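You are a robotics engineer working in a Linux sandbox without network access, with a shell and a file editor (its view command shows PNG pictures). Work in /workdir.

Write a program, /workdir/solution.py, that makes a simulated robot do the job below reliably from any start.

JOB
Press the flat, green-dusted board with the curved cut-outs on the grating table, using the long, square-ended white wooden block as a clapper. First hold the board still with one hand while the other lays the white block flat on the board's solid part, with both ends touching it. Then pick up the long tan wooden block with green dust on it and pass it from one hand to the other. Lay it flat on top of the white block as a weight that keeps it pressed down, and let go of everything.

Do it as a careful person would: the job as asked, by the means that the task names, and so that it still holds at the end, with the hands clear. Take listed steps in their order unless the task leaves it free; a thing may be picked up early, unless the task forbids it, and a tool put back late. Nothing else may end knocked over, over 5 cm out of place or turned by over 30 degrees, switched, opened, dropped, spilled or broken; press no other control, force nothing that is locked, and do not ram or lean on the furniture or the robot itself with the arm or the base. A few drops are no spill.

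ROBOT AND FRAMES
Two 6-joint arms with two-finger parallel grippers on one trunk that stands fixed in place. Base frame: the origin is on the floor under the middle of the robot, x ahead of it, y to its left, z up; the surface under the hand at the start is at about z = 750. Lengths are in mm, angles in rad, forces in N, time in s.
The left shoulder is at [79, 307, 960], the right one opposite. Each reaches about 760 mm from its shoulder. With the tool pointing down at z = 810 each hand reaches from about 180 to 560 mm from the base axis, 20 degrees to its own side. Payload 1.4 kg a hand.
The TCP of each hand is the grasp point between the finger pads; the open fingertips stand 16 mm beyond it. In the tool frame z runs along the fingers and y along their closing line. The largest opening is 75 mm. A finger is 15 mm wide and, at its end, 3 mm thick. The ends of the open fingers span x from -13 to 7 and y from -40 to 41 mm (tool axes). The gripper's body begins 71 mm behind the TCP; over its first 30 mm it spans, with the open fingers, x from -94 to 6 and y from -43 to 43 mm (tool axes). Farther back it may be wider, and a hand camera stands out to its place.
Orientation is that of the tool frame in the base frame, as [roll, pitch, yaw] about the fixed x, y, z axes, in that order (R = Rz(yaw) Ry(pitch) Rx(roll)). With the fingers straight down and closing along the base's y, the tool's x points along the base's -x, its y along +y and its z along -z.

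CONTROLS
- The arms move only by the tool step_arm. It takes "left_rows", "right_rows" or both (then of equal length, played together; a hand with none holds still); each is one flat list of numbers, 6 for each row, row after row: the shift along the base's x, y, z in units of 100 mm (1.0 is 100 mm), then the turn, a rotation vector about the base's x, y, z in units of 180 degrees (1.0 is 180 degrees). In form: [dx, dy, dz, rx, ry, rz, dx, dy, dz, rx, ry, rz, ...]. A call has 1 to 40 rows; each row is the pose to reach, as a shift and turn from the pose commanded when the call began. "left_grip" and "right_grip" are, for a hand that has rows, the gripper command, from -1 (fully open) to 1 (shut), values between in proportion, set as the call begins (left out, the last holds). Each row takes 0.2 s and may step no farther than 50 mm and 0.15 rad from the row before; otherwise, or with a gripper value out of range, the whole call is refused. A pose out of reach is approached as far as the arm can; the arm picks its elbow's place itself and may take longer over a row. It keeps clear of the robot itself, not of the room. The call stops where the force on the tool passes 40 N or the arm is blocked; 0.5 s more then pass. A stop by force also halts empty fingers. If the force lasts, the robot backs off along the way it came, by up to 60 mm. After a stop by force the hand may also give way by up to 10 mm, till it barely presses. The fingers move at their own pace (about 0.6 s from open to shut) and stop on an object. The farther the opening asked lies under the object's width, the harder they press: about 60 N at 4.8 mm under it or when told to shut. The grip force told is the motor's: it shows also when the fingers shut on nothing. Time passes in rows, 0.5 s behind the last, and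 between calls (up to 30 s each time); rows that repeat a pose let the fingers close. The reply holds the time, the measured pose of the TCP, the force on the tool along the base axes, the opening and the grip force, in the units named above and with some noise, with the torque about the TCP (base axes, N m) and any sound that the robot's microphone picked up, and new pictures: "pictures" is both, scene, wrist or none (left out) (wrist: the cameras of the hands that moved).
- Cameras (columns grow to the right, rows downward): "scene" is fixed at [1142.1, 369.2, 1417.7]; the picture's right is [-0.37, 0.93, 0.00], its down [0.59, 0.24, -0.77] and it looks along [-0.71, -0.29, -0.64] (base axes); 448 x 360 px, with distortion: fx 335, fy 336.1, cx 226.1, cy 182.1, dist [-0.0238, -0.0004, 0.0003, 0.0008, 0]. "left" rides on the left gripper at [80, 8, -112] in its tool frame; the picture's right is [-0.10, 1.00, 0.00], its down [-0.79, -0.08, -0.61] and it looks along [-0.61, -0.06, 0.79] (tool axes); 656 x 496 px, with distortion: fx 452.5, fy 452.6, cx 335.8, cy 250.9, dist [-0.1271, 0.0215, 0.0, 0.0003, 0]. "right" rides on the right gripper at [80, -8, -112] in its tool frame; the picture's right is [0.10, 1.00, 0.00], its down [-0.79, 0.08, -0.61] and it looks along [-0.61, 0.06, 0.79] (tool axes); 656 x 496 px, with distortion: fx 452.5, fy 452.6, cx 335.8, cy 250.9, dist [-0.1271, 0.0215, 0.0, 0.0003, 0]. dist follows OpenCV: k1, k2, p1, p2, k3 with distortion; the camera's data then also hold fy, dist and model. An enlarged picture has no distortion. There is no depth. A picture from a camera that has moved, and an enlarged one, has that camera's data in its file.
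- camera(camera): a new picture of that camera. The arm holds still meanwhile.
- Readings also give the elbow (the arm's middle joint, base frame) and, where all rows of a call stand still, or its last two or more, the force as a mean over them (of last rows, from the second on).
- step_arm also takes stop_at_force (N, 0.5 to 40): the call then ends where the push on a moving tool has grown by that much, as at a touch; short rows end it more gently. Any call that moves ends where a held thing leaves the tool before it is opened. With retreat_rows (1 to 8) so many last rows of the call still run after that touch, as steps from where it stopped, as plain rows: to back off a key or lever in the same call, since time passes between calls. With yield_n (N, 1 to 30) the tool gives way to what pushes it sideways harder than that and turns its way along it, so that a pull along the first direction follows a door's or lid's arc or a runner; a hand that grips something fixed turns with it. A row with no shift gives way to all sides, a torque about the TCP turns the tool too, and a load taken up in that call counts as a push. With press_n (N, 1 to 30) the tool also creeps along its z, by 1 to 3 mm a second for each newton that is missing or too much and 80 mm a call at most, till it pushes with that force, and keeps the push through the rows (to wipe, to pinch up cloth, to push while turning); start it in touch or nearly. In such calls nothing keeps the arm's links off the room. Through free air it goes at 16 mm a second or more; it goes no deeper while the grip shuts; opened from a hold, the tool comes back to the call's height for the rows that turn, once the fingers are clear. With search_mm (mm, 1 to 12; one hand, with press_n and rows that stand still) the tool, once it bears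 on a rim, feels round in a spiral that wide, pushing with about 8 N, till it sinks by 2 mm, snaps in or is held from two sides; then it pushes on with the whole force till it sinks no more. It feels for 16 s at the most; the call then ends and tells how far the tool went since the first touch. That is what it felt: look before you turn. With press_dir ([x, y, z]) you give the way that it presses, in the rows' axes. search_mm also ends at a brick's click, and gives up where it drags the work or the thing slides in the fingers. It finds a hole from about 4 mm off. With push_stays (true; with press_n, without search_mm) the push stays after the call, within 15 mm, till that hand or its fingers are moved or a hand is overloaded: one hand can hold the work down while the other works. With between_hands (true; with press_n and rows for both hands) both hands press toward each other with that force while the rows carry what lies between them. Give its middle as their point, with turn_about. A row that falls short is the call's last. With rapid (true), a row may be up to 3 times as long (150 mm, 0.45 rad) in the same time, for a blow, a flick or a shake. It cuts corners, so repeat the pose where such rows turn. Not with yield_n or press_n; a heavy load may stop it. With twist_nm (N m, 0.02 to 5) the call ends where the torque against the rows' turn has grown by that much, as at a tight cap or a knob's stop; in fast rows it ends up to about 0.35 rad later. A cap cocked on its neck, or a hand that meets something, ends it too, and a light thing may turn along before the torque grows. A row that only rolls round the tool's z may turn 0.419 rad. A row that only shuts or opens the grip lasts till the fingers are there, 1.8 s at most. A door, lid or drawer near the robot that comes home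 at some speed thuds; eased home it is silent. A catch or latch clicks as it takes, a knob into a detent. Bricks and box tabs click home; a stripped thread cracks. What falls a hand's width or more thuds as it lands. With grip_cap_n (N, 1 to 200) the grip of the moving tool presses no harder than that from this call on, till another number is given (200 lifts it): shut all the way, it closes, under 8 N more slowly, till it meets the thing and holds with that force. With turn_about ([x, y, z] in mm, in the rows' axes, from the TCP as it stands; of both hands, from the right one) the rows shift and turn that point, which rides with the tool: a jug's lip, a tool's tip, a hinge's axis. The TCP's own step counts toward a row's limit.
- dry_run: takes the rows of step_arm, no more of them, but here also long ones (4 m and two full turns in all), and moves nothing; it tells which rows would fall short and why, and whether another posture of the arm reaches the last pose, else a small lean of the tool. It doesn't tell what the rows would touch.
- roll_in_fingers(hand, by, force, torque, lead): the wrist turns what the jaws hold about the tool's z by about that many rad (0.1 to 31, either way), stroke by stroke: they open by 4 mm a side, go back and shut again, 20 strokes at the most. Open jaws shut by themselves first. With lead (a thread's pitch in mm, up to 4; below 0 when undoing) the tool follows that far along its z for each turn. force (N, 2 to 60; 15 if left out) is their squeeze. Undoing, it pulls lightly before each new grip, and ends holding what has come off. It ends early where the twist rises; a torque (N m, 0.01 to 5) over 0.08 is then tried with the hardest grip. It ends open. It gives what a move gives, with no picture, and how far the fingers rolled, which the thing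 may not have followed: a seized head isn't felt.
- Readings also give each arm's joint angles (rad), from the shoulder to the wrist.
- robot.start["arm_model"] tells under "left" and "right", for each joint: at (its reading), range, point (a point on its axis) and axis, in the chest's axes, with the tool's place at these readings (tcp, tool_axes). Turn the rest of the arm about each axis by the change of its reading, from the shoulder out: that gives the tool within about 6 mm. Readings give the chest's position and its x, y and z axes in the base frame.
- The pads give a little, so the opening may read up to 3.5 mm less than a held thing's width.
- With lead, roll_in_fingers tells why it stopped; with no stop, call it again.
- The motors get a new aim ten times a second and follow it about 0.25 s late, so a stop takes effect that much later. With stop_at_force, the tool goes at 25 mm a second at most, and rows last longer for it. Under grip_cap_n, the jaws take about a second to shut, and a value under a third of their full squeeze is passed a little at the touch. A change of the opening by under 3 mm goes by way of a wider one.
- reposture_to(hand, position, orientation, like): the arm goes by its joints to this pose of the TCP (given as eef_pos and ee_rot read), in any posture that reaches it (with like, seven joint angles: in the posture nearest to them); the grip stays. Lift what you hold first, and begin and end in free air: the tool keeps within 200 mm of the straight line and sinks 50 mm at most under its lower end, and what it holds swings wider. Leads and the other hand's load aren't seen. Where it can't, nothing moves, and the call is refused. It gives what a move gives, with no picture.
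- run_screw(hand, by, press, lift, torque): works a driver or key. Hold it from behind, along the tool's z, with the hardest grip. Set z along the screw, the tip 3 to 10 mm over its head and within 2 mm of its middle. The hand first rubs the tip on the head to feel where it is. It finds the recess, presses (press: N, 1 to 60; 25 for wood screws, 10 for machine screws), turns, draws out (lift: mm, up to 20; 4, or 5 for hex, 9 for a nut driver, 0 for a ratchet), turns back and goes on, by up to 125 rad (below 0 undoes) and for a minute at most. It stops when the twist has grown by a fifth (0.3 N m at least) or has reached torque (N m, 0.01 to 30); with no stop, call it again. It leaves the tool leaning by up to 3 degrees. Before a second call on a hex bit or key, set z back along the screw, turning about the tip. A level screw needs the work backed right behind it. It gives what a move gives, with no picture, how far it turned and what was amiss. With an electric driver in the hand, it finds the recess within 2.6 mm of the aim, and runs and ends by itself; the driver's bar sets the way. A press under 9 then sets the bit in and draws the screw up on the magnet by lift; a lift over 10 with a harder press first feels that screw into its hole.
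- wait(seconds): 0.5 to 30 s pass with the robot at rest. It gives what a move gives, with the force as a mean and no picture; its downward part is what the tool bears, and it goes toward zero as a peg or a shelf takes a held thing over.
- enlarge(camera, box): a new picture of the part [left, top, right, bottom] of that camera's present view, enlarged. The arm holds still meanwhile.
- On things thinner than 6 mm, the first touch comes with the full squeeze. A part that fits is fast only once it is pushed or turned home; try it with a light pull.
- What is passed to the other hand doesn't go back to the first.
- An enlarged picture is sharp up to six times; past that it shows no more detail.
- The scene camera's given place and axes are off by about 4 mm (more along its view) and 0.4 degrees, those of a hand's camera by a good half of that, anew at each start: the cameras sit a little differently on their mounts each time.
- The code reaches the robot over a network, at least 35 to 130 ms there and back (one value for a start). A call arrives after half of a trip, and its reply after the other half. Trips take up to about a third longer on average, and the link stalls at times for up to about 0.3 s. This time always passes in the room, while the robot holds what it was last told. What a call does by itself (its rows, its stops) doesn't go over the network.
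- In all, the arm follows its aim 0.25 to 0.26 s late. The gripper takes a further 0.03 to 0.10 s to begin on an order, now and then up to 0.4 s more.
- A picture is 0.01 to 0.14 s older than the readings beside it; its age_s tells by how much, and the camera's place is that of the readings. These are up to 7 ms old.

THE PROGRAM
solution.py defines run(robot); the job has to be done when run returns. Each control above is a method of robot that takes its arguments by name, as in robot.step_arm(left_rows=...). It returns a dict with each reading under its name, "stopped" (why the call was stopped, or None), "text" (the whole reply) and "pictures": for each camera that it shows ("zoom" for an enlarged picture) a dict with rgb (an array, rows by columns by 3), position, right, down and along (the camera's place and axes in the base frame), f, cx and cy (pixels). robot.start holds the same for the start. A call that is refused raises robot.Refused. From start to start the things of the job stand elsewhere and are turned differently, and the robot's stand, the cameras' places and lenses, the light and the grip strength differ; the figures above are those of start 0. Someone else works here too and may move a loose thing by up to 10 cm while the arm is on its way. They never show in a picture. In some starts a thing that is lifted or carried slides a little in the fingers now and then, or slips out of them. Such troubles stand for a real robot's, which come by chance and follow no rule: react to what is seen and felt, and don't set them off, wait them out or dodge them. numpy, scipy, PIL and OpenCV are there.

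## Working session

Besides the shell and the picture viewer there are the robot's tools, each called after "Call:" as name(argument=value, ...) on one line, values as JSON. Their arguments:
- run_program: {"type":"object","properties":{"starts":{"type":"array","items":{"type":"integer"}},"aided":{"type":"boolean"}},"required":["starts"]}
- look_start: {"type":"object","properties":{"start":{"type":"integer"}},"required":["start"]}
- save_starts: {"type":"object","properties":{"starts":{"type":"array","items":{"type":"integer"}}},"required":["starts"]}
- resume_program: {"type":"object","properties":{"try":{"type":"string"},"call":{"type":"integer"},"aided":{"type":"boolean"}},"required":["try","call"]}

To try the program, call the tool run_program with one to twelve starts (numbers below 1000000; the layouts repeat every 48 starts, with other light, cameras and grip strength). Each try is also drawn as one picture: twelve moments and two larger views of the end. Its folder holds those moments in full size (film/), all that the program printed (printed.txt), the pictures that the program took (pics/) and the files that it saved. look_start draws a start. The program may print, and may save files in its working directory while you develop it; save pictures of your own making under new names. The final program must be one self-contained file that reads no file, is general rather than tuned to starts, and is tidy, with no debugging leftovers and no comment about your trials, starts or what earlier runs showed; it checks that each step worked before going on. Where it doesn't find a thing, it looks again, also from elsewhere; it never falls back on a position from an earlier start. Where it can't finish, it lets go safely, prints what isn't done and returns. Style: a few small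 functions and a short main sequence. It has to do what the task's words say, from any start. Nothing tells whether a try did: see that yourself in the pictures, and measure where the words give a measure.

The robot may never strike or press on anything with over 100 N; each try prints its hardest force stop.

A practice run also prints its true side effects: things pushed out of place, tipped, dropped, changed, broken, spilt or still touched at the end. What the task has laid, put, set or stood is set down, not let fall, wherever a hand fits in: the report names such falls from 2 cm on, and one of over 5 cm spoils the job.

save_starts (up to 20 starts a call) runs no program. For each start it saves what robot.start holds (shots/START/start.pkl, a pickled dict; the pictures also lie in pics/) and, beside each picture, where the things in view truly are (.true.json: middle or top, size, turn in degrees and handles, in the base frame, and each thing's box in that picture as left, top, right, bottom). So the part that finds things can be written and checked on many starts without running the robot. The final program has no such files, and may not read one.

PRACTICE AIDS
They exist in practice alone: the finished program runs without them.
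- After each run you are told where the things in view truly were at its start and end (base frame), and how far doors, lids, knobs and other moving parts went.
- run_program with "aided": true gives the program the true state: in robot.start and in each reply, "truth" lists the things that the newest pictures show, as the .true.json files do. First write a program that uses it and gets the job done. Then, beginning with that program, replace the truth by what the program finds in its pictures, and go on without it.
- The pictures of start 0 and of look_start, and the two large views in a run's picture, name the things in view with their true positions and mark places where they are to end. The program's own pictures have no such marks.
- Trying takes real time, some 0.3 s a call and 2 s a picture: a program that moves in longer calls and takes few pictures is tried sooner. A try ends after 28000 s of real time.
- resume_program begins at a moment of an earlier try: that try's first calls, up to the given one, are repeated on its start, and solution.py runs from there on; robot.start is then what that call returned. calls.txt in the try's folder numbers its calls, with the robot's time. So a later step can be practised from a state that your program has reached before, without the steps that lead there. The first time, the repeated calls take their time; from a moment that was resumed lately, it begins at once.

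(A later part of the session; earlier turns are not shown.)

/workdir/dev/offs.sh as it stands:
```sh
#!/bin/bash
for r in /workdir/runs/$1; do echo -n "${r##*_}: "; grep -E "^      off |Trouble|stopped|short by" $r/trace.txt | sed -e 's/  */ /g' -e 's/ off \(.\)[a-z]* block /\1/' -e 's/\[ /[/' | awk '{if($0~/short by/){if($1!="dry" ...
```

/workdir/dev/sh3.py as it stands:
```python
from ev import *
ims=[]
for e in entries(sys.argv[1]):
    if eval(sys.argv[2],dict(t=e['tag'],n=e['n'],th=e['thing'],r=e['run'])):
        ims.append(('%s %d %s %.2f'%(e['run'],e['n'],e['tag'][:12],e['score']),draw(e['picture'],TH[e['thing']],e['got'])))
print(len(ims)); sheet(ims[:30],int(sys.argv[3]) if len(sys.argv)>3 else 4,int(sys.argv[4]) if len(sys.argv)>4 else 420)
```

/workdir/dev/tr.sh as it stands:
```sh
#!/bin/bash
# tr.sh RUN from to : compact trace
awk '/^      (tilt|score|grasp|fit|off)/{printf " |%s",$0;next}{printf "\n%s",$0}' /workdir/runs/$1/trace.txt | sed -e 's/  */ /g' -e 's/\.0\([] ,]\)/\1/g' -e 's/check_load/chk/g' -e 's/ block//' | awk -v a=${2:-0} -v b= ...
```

Call:
run_program(starts=[11,13,20,23,25,27,28,29], aided=true)

```text
start 11: the program ran to its end; ended at 220 s after 146 calls; force stops 0; side effects: none; picture: runs/022_start11/film.png
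truly, at the start (base frame, mm): routed offcut middle [627.0, 157.0, 761.0], turned 180.0 degrees; white wooden block middle [470.0, -66.0, 774.0], turned 4.0 degrees; dusty wooden block middle [289.0, -269.0, 772.0], turned 178.0 degrees; thin wooden sliver middle [496.0, 93.0, 764.0], turned 180.0 degrees; wood file middle [546.0, -548.0, 765.0], turned -81.0 degrees
truly, at the end (base frame, mm): routed offcut middle [626.0, 157.0, 761.0], turned 180.0 degrees; white wooden block middle [564.0, 288.0, 796.0], turned -7.0 degrees; dusty wooden block middle [560.0, 289.0, 842.0], turned -7.0 degrees; wood file middle [546.0, -548.0, 765.0], turned -81.0 degrees; medium hex key middle [465.0, -630.0, 754.0], turned -174.0 degrees; steel rule middle [369.0, -672.0, 751.0], turned 94.0 degrees; white foam scrap middle [625.0, -478.0, 764.0], turned -168.0 degrees; thin wooden sliver middle [494.0, 108.0, 764.0], turned 177.0 degrees
white block left [420. -79. 778.   3. -30.  -0.]
dusty block right [ 228. -268.  776.   -3.    0.    0.]
Trouble: the dusty block is not where it was expected.
dusty block right [ 318. -277.  772.   -2.  -28.   -0.]

start 13: the program ran to its end; ended at 193 s after 127 calls; force stops 0; side effects: none; picture: runs/022_start13/film.png
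truly, at the start (base frame, mm): routed offcut middle [705.0, 107.0, 761.0], turned 180.0 degrees; white wooden block middle [367.0, -23.0, 774.0], turned 89.0 degrees; dusty wooden block middle [571.0, -314.0, 772.0], turned 85.0 degrees; thin wooden sliver middle [598.0, 33.0, 767.0], turned 102.0 degrees
truly, at the end (base frame, mm): routed offcut middle [705.0, 107.0, 761.0], turned 180.0 degrees; white wooden block middle [650.0, 231.0, 796.0], turned 173.0 degrees; dusty wooden block middle [664.0, 229.0, 842.0], turned -7.0 degrees; wood file middle [605.0, -598.0, 765.0], turned -81.0 degrees; medium hex key middle [524.0, -680.0, 754.0], turned -174.0 degrees; steel rule middle [428.0, -722.0, 751.0], turned 94.0 degrees
white block left [376.  15. 778. -91. -30.   0.]
dusty block right [ 587. -256.  780.  -94.    0.    8.]

start 20: the program ran to its end; ended at 236 s after 153 calls; force stops 0; side effects: none; picture: runs/022_start20/film.png
truly, at the start (base frame, mm): routed offcut middle [584.0, 52.0, 761.0], turned 180.0 degrees; white wooden block middle [430.0, -211.0, 774.0], turned -169.0 degrees; dusty wooden block middle [332.0, -449.0, 772.0], turned 17.0 degrees; thin wooden sliver middle [476.0, -44.0, 764.0], turned -180.0 degrees; wood file middle [484.0, -652.0, 765.0], turned -81.0 degrees; white foam scrap middle [563.0, -582.0, 764.0], turned -168.0 degrees
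truly, at the end (base frame, mm): routed offcut middle [584.0, 52.0, 761.0], turned 180.0 degrees; white wooden block middle [514.0, 175.0, 796.0], turned -6.0 degrees; dusty wooden block middle [509.0, 176.0, 842.0], turned 174.0 degrees; wood file middle [484.0, -652.0, 765.0], turned -81.0 degrees; white foam scrap middle [563.0, -582.0, 764.0], turned -168.0 degrees; thin wooden sliver middle [476.0, -44.0, 764.0], turned -180.0 degrees; medium hex key middle [403.0, -734.0, 754.0], turned -174.0 degrees
white block right [ 377. -224.  778.   11.  -28.    0.]
dusty block right [ 279. -469.  776.   17.  -28.    0.]
Trouble: the dusty block is not where it was expected.
dusty block right [ 314. -457.  776.   17.  -28.    0.]

start 23: the program ran to its end; ended at 242 s after 164 calls; force stops 0; side effects: none; picture: runs/022_start23/film.png
truly, at the start (base frame, mm): routed offcut middle [668.0, 57.0, 761.0], turned 180.0 degrees; white wooden block middle [369.0, -182.0, 774.0], turned 175.0 degrees; dusty wooden block middle [363.0, -414.0, 772.0], turned 134.0 degrees; thin wooden sliver middle [575.0, -18.0, 764.0], turned 173.0 degrees
truly, at the end (base frame, mm): routed offcut middle [668.0, 57.0, 761.0], turned 180.0 degrees; white wooden block middle [615.0, 186.0, 796.0], turned -6.0 degrees; dusty wooden block middle [618.0, 190.0, 842.0], turned -6.0 degrees; wood file middle [567.0, -648.0, 765.0], turned -81.0 degrees; white foam scrap middle [646.0, -578.0, 764.0], turned -168.0 degrees; medium hex key middle [486.0, -730.0, 754.0], turned -174.0 degrees
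white block left [ 325. -182.  778.   -4.  -30.    0.]
Trouble: the white block is not where it was expected.
white block right [ 313. -244.  778.   -5.  -28.    0.]
Trouble: the right hand does not get to its place.
white block right [ 285. -247.  783.   -5.    0.    0.]
dusty block right [ 327. -369.  776.  -46.  -28.    0.]

start 25: the program ran to its end; ended at 279 s after 184 calls; force stops 0; side effects: none; picture: runs/022_start25/film.png
truly, at the start (base frame, mm): routed offcut middle [719.0, 107.0, 761.0], turned 180.0 degrees; white wooden block middle [448.0, -151.0, 774.0], turned 12.0 degrees; dusty wooden block middle [379.0, -332.0, 772.0], turned 101.0 degrees; thin wooden sliver middle [626.0, 33.0, 764.0], turned 175.0 degrees
truly, at the end (base frame, mm): routed offcut middle [719.0, 107.0, 761.0], turned 180.0 degrees; white wooden block middle [645.0, 233.0, 796.0], turned -6.0 degrees; dusty wooden block middle [636.0, 234.0, 842.0], turned -6.0 degrees; wood file middle [618.0, -598.0, 765.0], turned -81.0 degrees; medium hex key middle [537.0, -680.0, 754.0], turned -174.0 degrees; steel rule middle [441.0, -722.0, 751.0], turned 94.0 degrees
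white block right [ 394. -171.  778.   14.  -28.    0.]
Trouble: the white block is not in the right hand.
white block right [ 379. -180.  778.   15.  -28.   -0.]
Trouble: the white block is not where it was expected.
white block left [ 353. -133.  779.   14.  -30.    0.]
Trouble: the white block is not in the left hand.
white block left [ 321. -127.  778.   20.  -30.   -0.]
Trouble: the left hand does not get to its place.
white block left [ 311. -134.  781.   18.  -22.    0.]
dusty block right [ 377. -276.  776.  -79.  -28.    0.]

start 27: the program ran to its end; ended at 245 s after 167 calls; force stops 0; side effects: none; picture: runs/022_start27/film.png
truly, at the start (base frame, mm): routed offcut middle [620.0, 102.0, 761.0], turned 180.0 degrees; white wooden block middle [374.0, -120.0, 774.0], turned 180.0 degrees; dusty wooden block middle [325.0, -289.0, 772.0], turned 161.0 degrees; thin wooden sliver middle [491.0, 47.0, 764.0], turned 180.0 degrees
truly, at the end (base frame, mm): routed offcut middle [620.0, 102.0, 761.0], turned 180.0 degrees; white wooden block middle [564.0, 224.0, 796.0], turned -6.0 degrees; dusty wooden block middle [561.0, 221.0, 842.0], turned -7.0 degrees; wood file middle [528.0, -598.0, 765.0], turned -81.0 degrees; medium hex key middle [447.0, -680.0, 754.0], turned -174.0 degrees; white foam scrap middle [607.0, -528.0, 764.0], turned -168.0 degrees; steel rule middle [351.0, -722.0, 751.0], turned 94.0 degrees; thin wooden sliver middle [491.0, 47.0, 764.0], turned 180.0 degrees
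white block left [ 327. -123.  778.   -0.  -30.   -0.]
Trouble: the white block is not where it was expected.
white block left [ 309. -177.  781.   -3.  -22.    0.]
Trouble: the left hand does not get to its place.
white block right [ 270. -189.  782.   -4.    0.    0.]
dusty block right [ 255. -263.  776.  -19.   -8.    0.]

start 28: the program ran to its end; ended at 436 s after 363 calls; force stops 0; side effects: none; picture: runs/022_start28/film.png
truly, at the start (base frame, mm): routed offcut middle [553.0, 157.0, 761.0], turned 180.0 degrees; white wooden block middle [299.0, -70.0, 774.0], turned 180.0 degrees; dusty wooden block middle [334.0, -223.0, 772.0], turned 51.0 degrees; thin wooden sliver middle [463.0, 105.0, 764.0], turned 180.0 degrees; wood file middle [453.0, -548.0, 765.0], turned -81.0 degrees
truly, at the end (base frame, mm): routed offcut middle [553.0, 157.0, 761.0], turned 180.0 degrees; white wooden block middle [482.0, 283.0, 796.0], turned -6.0 degrees; dusty wooden block middle [473.0, 286.0, 842.0], turned 175.0 degrees; wood file middle [453.0, -548.0, 765.0], turned -81.0 degrees; white foam scrap middle [532.0, -478.0, 764.0], turned -168.0 degrees; medium hex key middle [372.0, -630.0, 754.0], turned -174.0 degrees; steel rule middle [276.0, -672.0, 751.0], turned 94.0 degrees; thin wooden sliver middle [463.0, 105.0, 764.0], turned 180.0 degrees
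white block right [231. -80. 778.   1.  -8.   0.]
Trouble: the white block is not to be seen.
white block right [231. -70. 778.   0.  -8.  -0.]
Trouble: the white block is not to be seen.
white block right [231. -80. 778.   1.  -8.   0.]
Trouble: the white block is not to be seen.
white block right [230. -70. 778.   0.  -8.  -0.]
Trouble: the white block is not to be seen.
white block right [231. -80. 778.   1.  -8.   0.]
Trouble: the white block is not to be seen.
white block right [230. -70. 778.   0.  -8.   0.]
Trouble: the white block is not where it was expected.
white block left [316. -68. 777.  -0. -30.   0.]
Trouble: the white block is not where it was expected.
white block right [218. -81. 789.  -0.  -8.  -0.]
Trouble: the white block is not where it was expected.
Trouble: the white block is out of reach.
white block right [229. -80. 778.   1.   0.   0.]
dusty block right [ 303. -277.  776.   51.  -28.    0.]

start 29: the program ran to its end; ended at 209 s after 138 calls; force stops 0; side effects: none; picture: runs/022_start29/film.png
truly, at the start (base frame, mm): routed offcut middle [634.0, 88.0, 761.0], turned 180.0 degrees; white wooden block middle [348.0, -131.0, 774.0], turned 180.0 degrees; dusty wooden block middle [495.0, -318.0, 772.0], turned 46.0 degrees; thin wooden sliver middle [526.0, -23.0, 764.0], turned 180.0 degrees
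truly, at the end (base frame, mm): routed offcut middle [634.0, 88.0, 761.0], turned 180.0 degrees; white wooden block middle [564.0, 213.0, 796.0], turned 174.0 degrees; dusty wooden block middle [559.0, 215.0, 842.0], turned 174.0 degrees; wood file middle [534.0, -617.0, 765.0], turned -81.0 degrees; white foam scrap middle [613.0, -547.0, 764.0], turned -168.0 degrees; medium hex key middle [453.0, -699.0, 754.0], turned -174.0 degrees; steel rule middle [357.0, -741.0, 751.0], turned 94.0 degrees
white block left [ 304. -132.  778.    0.  -22.   -0.]
Trouble: the white block is not in the left hand.
white block left [ 299. -121.  778.   -1.  -10.   -0.]
dusty block right [ 455. -362.  776.   47.  -28.    0.]
```

```bash
cd /workdir/dev; ./offs.sh '022_*' | sed -e 's/Trouble: the /T:/g' | cut -c1-420
```

```text
start11: w[-10 -14 53 0 -0 -1] w[-1 -1 19 -1 0 2] w[0 6 0 0 0 0] (reach@51) w[1 6 0 0 0 0] (reach@73) T:dusty block is not where it was expected. d[-11 -6 44 1 1 1] d[6 -2 23 -0 -0 0] d[-0 7 0 0 0 0] d[-4 0 0 -0 0 0] d[-4 0 0 -0 0 0] 
start13: (reach@24) w[-5 -1 45 1 1 -0] w[2 -1 21 0 -0 0] w[9 -1 0 -0 0 0] w[11 -1 0 -0 0 0] (reach@86) d[-9 -4 38 1 4 -0] d[2 -0 24 0 -0 -1] d[7 2 0 0 0 0] d[14 0 0 0 0 0] 
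start20: w[2 -6 47 -0 -0 -1] w[6 -1 26 0 -1 -1] w[-5 8 0 0 0 0] w[-2 -0 0 -0 0 0] w[-2 -0 0 -0 0 0] T:dusty block is not where it was expected. d[6 -4 55 1 -1 -1] d[4 -1 23 -0 -1 0] d[-8 6 0 0 0 0] d[-5 1 0 -0 0 0] d[-5 1 0 -0 0 0] 
start23: T:white block is not where it was expected. (reach@29) (reach@30) (reach@31) (reach@32) T:right hand does not get to its place. w[-15 -6 43 1 0 0] w[-2 1 18 -0 1 -0] w[12 5 0 0 0 0] w[12 5 0 0 0 0] d[-10 -7 38 -0 2 -3] d[4 -2 28 -1 -1 -0] d[4 4 0 0 0 0] d[4 4 0 0 0 0] 
start25: (stop@25) T:white block is not in the right hand. T:white block is not where it was expected. (stop@59) T:white block is not in the left hand. (reach@73) (reach@74) (reach@75) (reach@76) T:left hand does not get to its place. (reach@101) w[2 -5 44 1 2 -3] w[-1 1 11 -0 1 -1] w[-8 2 0 -0 0 0] w[-8 2 0 -0 0 0] d[8 -2 47 1 0 -0] d[-4 -0 11 0 1 0] d[-10 0 0 -0 0 0] d[-9 1 0 -0 0 0] 
start27: T:white block is not where it was expected. (reach@30) (reach@31) (reach@32) T:left hand does not get to its place. w[-10 -4 40 -4 3 -3] w[6 2 26 -1 -1 -0] w[10 -2 0 0 0 0] w[10 -2 0 0 0 0] d[-8 2 49 1 0 -3] d[2 4 21 -0 -0 0] d[-2 -3 0 -1 0 0] d[-2 -3 0 -1 0 0] 
start28: T:white block is not to be seen. T:white block is not to be seen. T:white block is not to be seen. T:white block is not to be seen. T:white block is not to be seen. T:white block is not where it was expected. T:white block is not where it was expected. T:white block is not where it was expected. T:white block is out of reach. w[9 -11 48 1 -1 1] w[0 -0 21 0 -0 -0] w[-4 3 0 0 0 0] w[-4 4 0 0 0 0] d[5 -9 50 1 -
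start29: (reach@18) (reach@19) (reach@20) (stop@24) T:white block is not in the left hand. w[-2 -3 47 0 1 -1] w[0 1 21 0 -0 -0] w[-1 1 0 -0 0 0] w[-1 1 0 -0 0 0] d[2 0 47 1 0 0] d[-2 -0 20 0 0 -0] d[-6 2 0 0 0 0] d[-6 2 0 0 0 0] 
```

```bash
cd /workdir/dev; cat > pk.sh <<'E'
#!/bin/bash
./tr.sh $1 $2 $3 600 | grep -vE "make_room|^ dry|release" | sed -e 's/hand out of reach, approached as far as the arm can: row [0-9]* //' -e 's/ (1 is at the shoulder)//' -e 's/; the commanded pose now lies[^"]*//' -e 's/ 0 0\] err/] err/' -e 's/fit pick//' -e 's/pick\///' | cut -c1-${4:-280}
E
chmod +x pk.sh; echo == 28; ./pk.sh 022_start28 10 60; echo ...; ./pk.sh 022_start28 180 235; echo == 29; ./pk.sh 022_start29 8 26;
```

```text
== 28
 17 15.1 move R p[230.6 -83.1 885.3] F[-3.1 -4.3 -0.7] w75.4 0 | tilt [0.5 0.8 0.4] 239 |  white 0.97 [304.4 -68.8 775.1 0] err [5.4 1.2 1.1 0] tilt 0
 19 18.8 move R p[234.5 -66.3 846.5] F[2.7 2.4 1.2] w75.4 0 | tilt [0.5 0.8 0.3] 280 |  white 0.80 [303.8 -67.5 773.9 -0] err [4.8 2.5 -0.1 -0] tilt 0
 21 22.4 settle R p[229.6 -66.3 826.9] F[1.1 -0.7 1.5] w75.4 0 | tilt [0.5 0.6 0.3] 267 |  white 0.63 [313.3 -67.7 773.7 -0.1] err [14.3 2.3 -0.3 -0.1] tilt 0
 23 27.4 settle R p[238.7 -67.3 777.3] F[-0.5 -0.1 1.6] w75.4 0 | tilt [ 0.9 -1.2 1.2] 11 |  white 0.07 [399.3 -177.8 803.7 -7.3] err [100.3 -107.8 29.7 -7.3] tilt 0
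Trouble: the white is not to be seen.
 29 37.2 locate/lookouts/move L p[293.9 378.9 997.9] F[6.2 2 2.9] w75 0 | tilt [-1.4 0.8 -1.7] 60 | fit locate white 0.27 [541 170.5 774 -15.8] err [242 240.5 0 -15.8] tilt 0
 31 41.3 locate/lookouts/move L p[288.4 142.3 1000.8] F[-3.6 2.3 -3] w75 0 | tilt [ 0.6 1. -2. ] 102 | fit locate white 0.35 [302.8 -79.8 774 -0.7] err [3.8 -9.8 0 -0.7] tilt 0
 33 44.1 locate/lookouts/park/move L p[288.4 142.1 1000.9] F[-2.4 3.2 -1.4] w75 0 
 34 46.1 locate/lookouts/park/move L p[318.8 378.8 990.8] F[-6.5 -2.7 -3.9] w75 0 
 35 46.9 locate/lookouts/move R p[294.9 -380.3 999.1] F[3.5 -0.8 2] w75.4 0 | tilt [ 1.8 -0.8 0.4] 315 | fit locate white 0.37 [250.2 -540.5 774 -85.4] err [-48.8 -470.5 0 -85.4] tilt 0
 37 51.2 locate/lookouts/move R p[284.6 -142.8 1000.1] F[-5.2 -3.2 -3.9] w75.4 0 | tilt [ 1.3 -0. 0.1] 189 | fit locate white 0.52 [305.4 -69.7 774 0.3] err [6.4 0.3 0 0.3] tilt 0
 39 54.7 locate/lookouts/park/move R p[284.7 -142.7 1000.2] F[-2.2 -2.3 -1.6] w75.4 0 
 40 56.7 locate/lookouts/park/move R p[320.4 -376.8 989.8] F[-4.6 0.9 -2.1] w75.4 0 
white right [231. -70. 778. 0. -8. -0.]
 51 61.1 move R p[229.1 -71.8 887.8] F[-2 -3.8 -0.6] w75.4 0 | tilt [0.5 0.7 0.3] 232 |  white 0.98 [304.4 -68.4 775.1 -0] err [5.4 1.6 1.1 -0] tilt 0
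 53 64.7 move R p[233.5 -65 848.9] F[0.8 0 2.7] w75.4 0 | tilt [0.4 0.7 0.3] 281 |  white 0.80 [304.4 -67.8 773.9 -0] err [5.4 2.2 -0.1 -0] tilt 0
 55 68.5 settle R p[230.7 -67.4 824.9] F[-1.5 -3.6 0.6] w75.4 0 | tilt [0.5 0.7 0.5] 257 |  white 0.62 [313.5 -68.1 773.9 -0] err [14.5 1.9 -0.1 -0] tilt 0
 57 73.6 settle R p[241 -68.6 778.5] F[-0.6 -0.4 2.2] w75.4 0 | tilt [0.6 0.1 0.8] 20 |  white 0.16 [378.2 36.9 797.5 2.5] err [79.2 106.9 23.5 2.5] tilt 0
Trouble: the white is not to be seen.
...
white right [218. -81. 789. -0. -8. -0.]
195 246 move R p[215.3 -83.7 899.1] F[-2.2 -3.9 -1.1] w75.4 0 | tilt [0.4 0.5 0.3] 315 |  white 0.78 [305.4 -69.2 775.5 -0.1] err [6.4 0.8 1.5 -0.1] tilt 0
197 248.4 move R p[234.5 -63.6 846.9] F[-2.1 -0.8 2.2] w75.4 0 | tilt [0.5 0.7 0.7] 267 |  white 0.80 [305.7 -68.6 774.1 0] err [6.7 1.4 0.1 0] tilt 0
199 251.3 settle R p[232.3 -69.8 825.7] F[-0.1 0.5 0.6] w75.4 0 | tilt [0.4 0.7 0.5] 256 |  white 0.63 [312.6 -68.4 774.1 -0.1] err [13.6 1.6 0.1 -0.1] tilt 0
201 255.2 settle R p[239.5 -68 778.7] F[-0.4 0.8 1.7] w75.4 0 | tilt [ 0.7 -0.2 0.9] 17 |  white 0.33 [203.1 -67.8 773.2 -0.1] err [-95.9 2.2 -0.8 -0.1] tilt 0
Trouble: the white is not where it was expected.
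Trouble: the white is out of reach.
== 29
 11 15.3 move L p[305.1 -132.3 891.2] F[1.5 -2.3 0.2] w75.2 0 | tilt [ 3.2 -1.5 -1.4] 467 |  white 1.00 [340.1 -135.2 779 -0.3] err [-7.9 -4.2 5 -0.3] tilt 0
 13 18.5 move L p[297.4 -133.3 842.1] F[3.4 -4.6 0.1] w75.2 0 | tilt [ 3.3 -1.6 -1.3] 947 |  white 1.00 [342.9 -136.2 778.6 -0.2] err [-5.1 -5.2 4.6 -0.2] tilt 0
 15 22.1 settle L p[297.8 -137 832.8] F[1.9 -2.4 1] w75.2 0 | tilt [ 3.2 -1.6 -1.3] 790 |  white 0.97 [341.8 -136.3 778.9 -0.3] err [-6.2 -5.3 4.9 -0.3] tilt 0
 17 26.3 settle L p[297.6 -137.6 791.3] F[-0.6 2.4 2.6] w75.2 0 
 18 27.1 settle L p[296.3 -136.6 788.5] F[-2.9 3.1 1] w75.2 0 ["left (row 1: the arm would meet the robot's body; short by 8 mm and 0.017 rad)"] 
 19 27.8 settle L p[296.4 -136.6 788.5] F[-1.3 2.8 1.2] w75.2 0 ["left (row 1: the arm would meet the robot's body; short by 5 mm and 0.017 rad)"] 
 20 28.6 settle L p[296.4 -136.6 788.5] F[-1.5 4.1 0.3] w75.2 0 ["left (row 1: the arm would meet the robot's body; short by 6 mm and 0.017 rad)"] | tilt [ 3.2 -1.6 -1.4] 479 |  white 0.96 [340.7 -136.6 778.2 -0.2] err [-7.3 -5.6 4.2 -0.2] tilt 0
 22 32.6 take/fingers L p[295.9 -137.2 787.9] F[2.1 -3.4 2.2] w49.4 56 | tilt [ 3.1 -1.6 -1.4] 461 | fit take white 0.93 [341 -136.5 778.7 -0.4 -0.4 -0.1] err [-7 -5.5 4.7 -0.4] tilt 0 | grasp [-45. -1.1 9.5 0.3 -21.6 -0.5]
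 24 36.1 lift/carry/move L p[295.7 -134.2 887.3] F[0.8 -1.7 0.2] w0 42 ['stopped in row 6 (left hand): the held thing left the tool; the commanded pose is now the measured one'] 
Trouble: the white is not in the left hand.
```

```bash
cd /workdir/dev; python3 sh3.py '022_start28' "t.startswith('pick') and th=='white block'" 5 330
```

```text
34
```

View /workdir/dev/a.png

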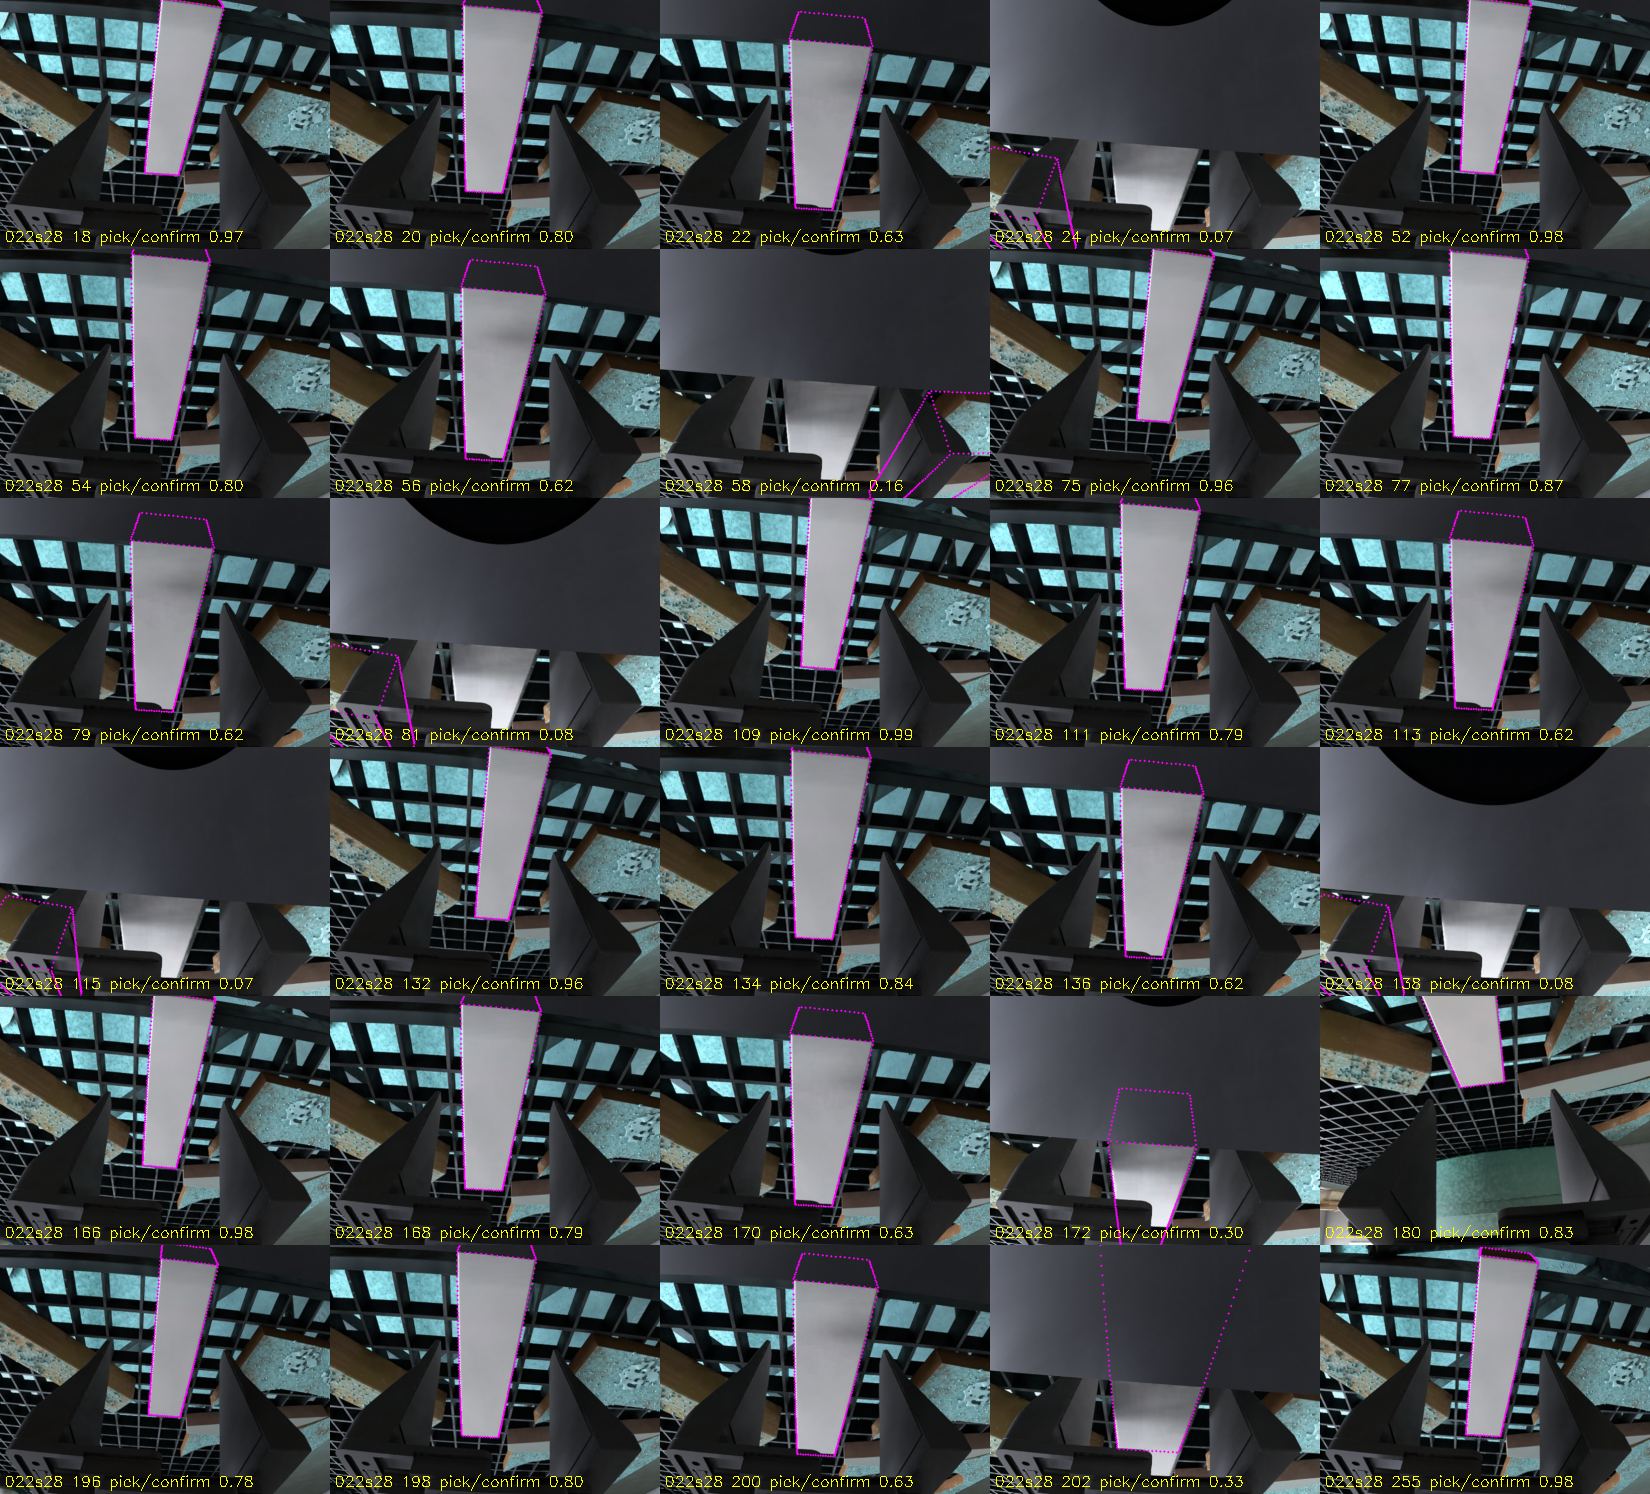

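```bash
cd /workdir/dev; wc -l core.py vision.py patch.py; cat core.py
```

```text
  434 core.py
  179 vision.py
   43 patch.py
  656 total
"""Lay the white block on the held board, then pass the dusty block between the hands and stack it on top.

Poses are 4x4 matrices in the base frame (mm). A block's x axis runs along it, its z axis up.
A hand's z axis runs from the TCP back along the fingers, its x axis away from its camera.
"""
from itertools import islice

import cv2
import numpy as np
from numpy.linalg import inv, norm
from scipy.spatial.transform import Rotation

TABLE = 750.0
CARRY_HEIGHT = 885.0


class Trouble(Exception):
    """A step did not work."""


def frame(x=0.0, y=0.0, z=0.0, heading=0.0, pitch=0.0, roll=0.0):
    pose = np.eye(4)
    pose[:3, :3] = Rotation.from_euler("ZYX", [heading, pitch, roll], degrees=True).as_matrix()
    pose[:3, 3] = x, y, z
    return pose


def parts(pose):
    """x, y, z, heading, pitch and roll of a pose."""
    return np.r_[pose[:3, 3], Rotation.from_matrix(pose[:3, :3]).as_euler("ZYX", degrees=True)]


def raised(pose, by):
    return frame(z=by) @ pose


def apart(one, other):
    """How far apart two poses of a thing are, seen from above, 100 mm to either side of its middle."""
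    return max(norm((one - other)[:2] @ (x, 0, 0, 1)) for x in (-100, 100))


def aligned(pose, heading):
    """The same block, described from the end that makes it point nearest to this heading."""
    return pose if np.cos(np.radians(parts(pose)[3] - heading)) > 0 else pose @ frame(heading=180)

#VISION

# ---------------------------------------------------------------- moving

BODY = [(x, y, z) for x in (-6, 94) for y in (-60, 60) for z in (68, 100)]
FINGER = np.array([(-7, 0, -16), (13, 4, -16), (-12, 0, 65), (-12, 23, 65), (90, 0, 71), (90, 23, 71)])


class Hand:
    def __init__(self, robot, side, readings):
        self.robot, self.side, self.readings = robot, side, readings
        self.sign = 1 if side == "left" else -1
        self.tilt = np.eye(3)
        self.load, self.grasp, self.has_held, self.balks = None, None, set(), 0

    def read(self, name):
        return self.readings[f"{self.side}_{name}"]

    @property
    def pose(self):
        pose = frame(*self.read("eef_pos"))
        pose[:3, :3] = self.tilt @ Rotation.from_euler("xyz", self.read("ee_rot")).as_matrix() @ np.diag([-1, 1, -1])
        return pose

    def outward(self, pose):
        """Heading from the arm's foot to a pose."""
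        return np.degrees(np.arctan2(pose[1, 3] - 300 * self.sign, pose[0, 3] - 60))

    def rows(self, goals, stride, swing):
        here, rows = self.pose, []
        last = parts(here)
        for goal in map(parts, goals):
            way = goal - last
            count = int(max(norm(way[:3]) / stride, norm(way[3:]) / swing)) + 1
            for share in np.arange(1, count + 1) / count:
                pose = frame(*(last + share * way))
                turn = Rotation.from_matrix(pose[:3, :3] @ here[:3, :3].T).as_rotvec()
                rows.append(np.r_[(pose - here)[:3, 3] / 100, self.tilt.T @ turn / np.pi])
            last = goal
        return np.array(rows)

    def step(self, rows, **options):
        reply = self.robot.step_arm(**{f"{self.side}_rows": np.ravel(rows).tolist()}, **options)
        self.readings.update(reply)
        if self.load and not self.gripping():
            raise Trouble(f"the {self.load.name} is not in the {self.side} hand")
        return reply["stopped"]

    def reaches(self, *goals):
        rows = self.rows(goals, 40, 8)
        return "every row is in reach" in self.robot.dry_run(**{f"{self.side}_rows": rows.ravel().tolist()})["text"]

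    def move(self, *goals, stride=35):
        rows = self.rows(goals, stride, 7)
        stopped = self.step(rows[:40])
        if stopped:
            raise Trouble(f"the {self.side} hand was stopped: {stopped}")
        if len(rows) > 40:
            self.move(goals[-1], stride=stride)

    def settle(self, goal):
        """Go gently to a pose near by, and take out what the soft joints leave over."""
        for _ in range(4):
            self.step(self.rows([goal], 10, 4)[:40], stop_at_force=20)
            off = parts(inv(goal) @ self.pose)
            if norm(off[:3]) < 3 and norm(off[3:]) < 1.5:
                return
        if norm(off[:3]) > 10:
            self.balks += 1
            raise Trouble(f"the {self.side} hand does not get to its place")

    def bear_down(self, force, **options):
        """Creep down until the fingertips or their load rest on something."""
        for _ in range(10):
            height = self.pose[2, 3]
            self.step(np.zeros((10, 6)), press_n=force, press_dir=[0, 0, -1], **options)
            if height - self.pose[2, 3] < 2.5:
                return
        raise Trouble(f"the {self.side} hand meets nothing below it")

    def fingers(self, command):
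        self.step(np.zeros(6), **{f"{self.side}_grip": command})

    def release(self):
        self.load = None
        self.fingers(-1)

    def gripping(self):
        return 38 < self.read("grip_width") < 57 and self.read("gripper_force") > 10

    def look(self):
        """A picture from this hand; the grating in it shows how the hand is truly turned."""
        picture = dict(self.robot.camera(camera=self.side)["pictures"][self.side])
        pose, half = self.pose, self.read("grip_width") / 2
        pose[:3, :3] = self.tilt.T @ pose[:3, :3]
        picture["hidden"] = [silhouette(picture, pose, BODY)]
        picture["hidden"] += [silhouette(picture, pose, (FINGER + (0, half, 0)) * (1, s, 1)) for s in (1, -1)]
        if self.load:
            picture["hidden"].append(silhouette(picture, pose @ self.grasp, self.load.corners * 1.05))
        tilt = grating_tilt(picture)
        if tilt is not None:
            self.tilt = tilt
        for axis in ("right", "down", "along"):
            picture[axis] = self.tilt @ picture[axis]
        picture["position"] = pose[:3, 3] + self.tilt @ (picture["position"] - pose[:3, 3])
        return picture

    def take(self, block, pose):
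        """Shut the fingers on a block, which they centre and square up."""
        along, _, up, _, pitch, _ = parts(inv(self.pose) @ pose)
        self.load, self.grasp, block.last_seen = block, frame(along, 0, up, pitch=pitch), None
        self.fingers(1)
        self.has_held.add(block)
        self.balks = 0
        self.check_load()

    def check_load(self):
        """Look how the held block sits in the fingers now; gives its pose."""
        picture = self.look()
        along, _, up, _, pitch, _ = parts(self.grasp)
        guess = self.pose @ frame(along, 0, up, pitch=pitch)
        picture["hidden"] = picture["hidden"][:1]
        seen = find(0.2, picture, self.load, guess, (20, 5, 15, 2, 25, 2), (inv(guess) @ self.pose)[:3, 3])
        if seen is not None:
            self.grasp = inv(self.pose) @ seen
        print('      grasp', parts(inv(self.grasp)).round(1))
        return self.pose @ self.grasp

    def carry(self, place, stride=25):
        self.move(place @ inv(self.grasp), stride=stride)

    def lift(self):
        x, y, _, heading, *_ = parts(self.pose @ self.grasp)
        self.carry(frame(x, y, CARRY_HEIGHT + 10, heading), stride=20)

    def park(self):
        """Let go, draw back along the fingers, then go up and aside."""
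        self.load = None
        if 3 < self.read("grip_width") < 72:
            self.release()
        back = self.pose @ frame(z=np.clip(950 - self.pose[2, 3], 0, 70))
        self.move(back, raised(back, max(900 - back[2, 3], 0)), stride=20)
        self.move(frame(320, 380 * self.sign, 990))


# ---------------------------------------------------------------- the job

STRIP = frame(-65, 122, (BOARD.height + WHITE.height) / 2, -6)
ON_TOP = frame(z=(WHITE.height + DUSTY.height) / 2)
HOLD_SPOT = frame(-205, -100)
HANDOVER = frame(370, -90, CARRY_HEIGHT, 90)
WAITING = frame(-20, -25, 80)
TOLERANCE = np.array([13, 6, 1, 3, 1, 1])
GRIPS = [("left", 30, 45), ("left", 22, 45), ("right", 28, 60), ("right", 21, 63), ("right", 8, 74), ("right", 0, 76),
         ("right", 8, 60), ("right", 0, 60), ("left", 40, 45), ("left", 10, 45), ("right", 0, 52)]
GRIPS += [("right", 0, 66, roll) for roll in (8, -8, 13, -13)]


def grip_on(lean, offset, roll=0):
    """The hand's pose on a block: behind the middle and leaning back, which leaves room for the other hand."""
    return frame(-offset, 0, 4 + abs(roll) / 2, pitch=-lean, roll=roll)


def overhang(lean):
    """How far a leaning gripper stands out ahead of its TCP."""
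    return 94 * np.cos(np.radians(lean)) - 48 * np.sin(np.radians(lean))


def lookouts(hands):
    for hand in hands:
        for y, heading in ((380, 0), (140, -10)):
            hand.move(frame(290, y * hand.sign, 1000, heading * hand.sign))
            yield hand.look()
        hand.park()


def locate(left, right, thing):
    """Where a thing was last seen; if it is lost, the scene camera and the hands' cameras search in turn."""
    if thing.last_seen is None:
        if thing.misses % 2:
            pictures = lookouts(hand for hand in (left, right) if not hand.load)
        else:
            pictures = [left.robot.camera(camera="scene")["pictures"]["scene"]]
        score, pose = max((fit(picture, thing, *thing.area) for picture in pictures), key=lambda found: found[0])
        thing.note(pose if score > 0.15 else None)
    return thing.last_seen


def confirm(hand, thing, expected, within=25):
    """A thing's pose as the hand's camera shows it now, which has to be near the expected one."""
    thing.note(find(0.28, hand.look(), thing, expected, thing.leeway))
    if apart(thing.last_seen, expected) > within:
        raise Trouble(f"the {thing.name} is not where it was expected")
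    return thing.last_seen


def grips_in_reach(hands, pose):
    """Best first: a hand that reaches the block, the block's pose from the end to hold it by, and the grip on it."""
    for side, *style in GRIPS:
        for hand in (hand for hand in hands if hand.side == side):
            near_end, grip = aligned(pose, hand.outward(pose)), grip_on(*style)
            for end in (near_end, near_end @ frame(heading=180)):
                if hand.reaches(raised(end @ grip, 110), raised(end @ grip, -10)):
                    yield hand, end, grip


def pick(hands, block, pose):
    """Come down on the block, looking again at each stage in case it is moved, and lift it."""
    options = list(islice(grips_in_reach(hands, pose), 1 + sum(hand.balks for hand in hands)))
    if not options:
        block.note(None, "is out of reach")
    hand, pose, grip = options[-1]
    print(block.name, hand.side, parts(pose @ grip).round())
    hand.release()
    hand.move(raised(pose @ grip, 110))
    pose = confirm(hand, block, pose, within=40)
    hand.move(raised(pose @ grip, 65))
    for height in (48, 0):
        pose = confirm(hand, block, pose)
        hand.settle(raised(pose @ grip, height))
    hand.take(block, confirm(hand, block, pose))
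    hand.lift()


def pass_over(right, left):
    """The right hand holds its block out across the robot, and the left takes it from the other end."""
    block = right.load
    left.release()
    for _ in range(2):
        right.carry(HANDOVER)
        right.check_load()
    along, _, _, _, pitch, _ = parts(inv(right.grasp))
    taken = along + overhang(-pitch) + 10
    lean = next((lean for lean in (30, 34, 38) if taken + overhang(lean) < 76), 42)
    grip = grip_on(lean, np.clip(taken + overhang(lean), 45, 90))
    pose = aligned(right.pose @ right.grasp, -90)
    for back, up in ((60, 45), (35, 20)):
        left.move(pose @ frame(-back, 0, up) @ grip)
        pose = find(0.28, left.look(), block, pose, (35, 25, 20, 8, 12, 3))
        if pose is None or not right.gripping():
            raise Trouble(f"the left hand does not see the {block.name} in the right hand")
    left.settle(pose @ grip)
    left.take(block, pose)
    right.park()


def fetch(left, right, block, hands):
    """Get a block into the left hand, the one that reaches the board's solid side."""
    if not (left.load or right.load):
        pick([left] if block in left.has_held else hands, block, locate(left, right, block))
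    if right.load:
        pass_over(right, left)
    left.check_load()


def hold_board(hand, board):
    """Press the shut fingertips on the board's near corner, and keep them there."""
    def touch():
        spot = board @ HOLD_SPOT
        return frame(*spot[:2, 3], TABLE + BOARD.height, hand.outward(spot), -25) @ frame(z=16)

    hand.fingers(1)
    hand.move(raised(touch(), 150) @ frame(pitch=10))
    board = confirm(hand, BOARD, board, within=30)
    hand.move(raised(touch(), 45))
    confirm(hand, BOARD, board)
    hand.settle(raised(touch(), 18))
    hand.bear_down(10, push_stays=True)
    if not -8 < hand.pose[2, 3] - touch()[2, 3] < 22:
        raise Trouble("the fingertips did not come to rest on the board")
    confirm(hand, BOARD, board)


def sight(robot, thing, guess, within):
    """A thing's pose in a close-up from the scene camera; height and tilt, which that cannot tell, stay as guessed."""
    view = robot.start["pictures"]["scene"]
    u, v = pixels(view, camera_axes(view) @ (guess[:3, 3:] - view["position"][:, None]))
    u, v = int(np.clip(u[0], 90, 358)), int(np.clip(v[0], 72, 288))
    close_up = robot.enlarge(camera="scene", box=[u - 90, v - 72, u + 90, v + 72])["pictures"]["zoom"]
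    pose = find(0.2, close_up, thing, guess, (within, within, 0, 10, 0, 0))
    if pose is None:
        thing.note(None, "is not where the scene camera should show it")
    return pose


def survey(left, right, thing, above_table):
    """The scene camera's view of a thing to lay a block on."""
    x, y, _, heading, *_ = parts(aligned(locate(left, right, thing), 0))
    return sight(left.robot, thing, frame(x, y, TABLE + above_table + thing.height / 2, heading), 55)


def lies_right(robot, block, place, slack):
    """Whether a block lies in its place, and the shift from it to that place."""
    shift = inv(sight(robot, block, place, 25)) @ place
    print('      off', block.name, parts(inv(shift)).round(1))
    return np.all(abs(parts(shift)) < slack * TOLERANCE), shift


def take_aim(hand, place):
    """Hover over a place that the scene camera has seen, and find out where the hand's own readings put it."""
    aim = place
    for height, within in ((45, 45), (20, 25)):
        hand.carry(raised(aim, height), stride=20)
        held = hand.check_load()
        aim = held @ inv(sight(hand.robot, hand.load, place @ inv(aim) @ held, within)) @ place
        print('      off', hand.load.name, parts(inv(aim) @ held).round(1))
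    return aim


def set_down(hand, place):
    """Lower the held block until it rests, and let go only when it is seen to lie flat in its place."""
    hand.check_load()
    block, aim = hand.load, take_aim(hand, place)
    for slack in (1, 1.2, 1.4, 1.5):
        hand.settle(aim @ frame(-6, 0, 10) @ inv(hand.grasp))
        hand.bear_down(4)
        x, y, z, heading, pitch, _ = parts(hand.check_load())
        in_place, shift = lies_right(hand.robot, block, place, slack)
        aim = frame(x, y, z, heading) @ shift
        if in_place and abs(pitch) < 4.5 * slack:
            break
        hand.carry(frame(x, y, z + 35, heading, pitch), stride=15)
        hand.carry(raised(aim, 25), stride=15)
        hand.check_load()
    else:
        raise Trouble(f"the {block.name} does not come to rest in its place")
    block.last_seen = aim
    hand.release()
    hand.move(raised(hand.pose, 80), stride=15)
    if not lies_right(hand.robot, block, place, 1.8)[0]:
        raise Trouble(f"the {block.name} did not stay in its place")


def lay_clapper(left, right):
    """lay the white block on the board while the board is held"""
    board = locate(left, right, BOARD)
    fetch(left, right, WHITE, (left, right))
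    left.carry(survey(left, right, BOARD, 0) @ STRIP @ WAITING)
    hold_board(right, board)
    set_down(left, survey(left, right, BOARD, 0) @ STRIP)


def lay_weight(left, right):
    """pass the dusty block between the hands and lay it on the white block"""
    fetch(left, right, DUSTY, (right,))
    left.carry(aligned(HANDOVER, -90))
    place = survey(left, right, WHITE, BOARD.height) @ ON_TOP
    left.carry(place @ WAITING)
    set_down(left, place)


def make_room(left, right):
    """Park the empty hands, and lift what a hand still holds."""
    for hand in sorted((right, left), key=Hand.gripping):
        if hand.load and hand.gripping():
            hand.lift()
        else:
            hand.park()


def let_go(left, right):
    """set down what is still held and draw both hands clear"""
    for hand in (hand for hand in (left, right) if hand.load):
        hand.bear_down(4)
        hand.park()


def persist(step, left, right):
    """Run a step from a clear start, again and again until its checks pass; tells whether they did."""
    for _ in range(10):
        try:
            make_room(left, right)
            step(left, right)
            return True
        except (Trouble, left.robot.Refused) as trouble:
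            print(f"Trouble: {trouble}.")
    return False


def run(robot):
    readings = dict(robot.start)
    left, right = Hand(robot, "left", readings), Hand(robot, "right", readings)
    to_do = [lay_clapper, lay_weight]
    while to_do and persist(to_do[0], left, right):
        to_do.pop(0)
    if not persist(let_go, left, right):
        to_do.append(let_go)
    for step in to_do:
        print(f"Not done: {step.__doc__}.")
```

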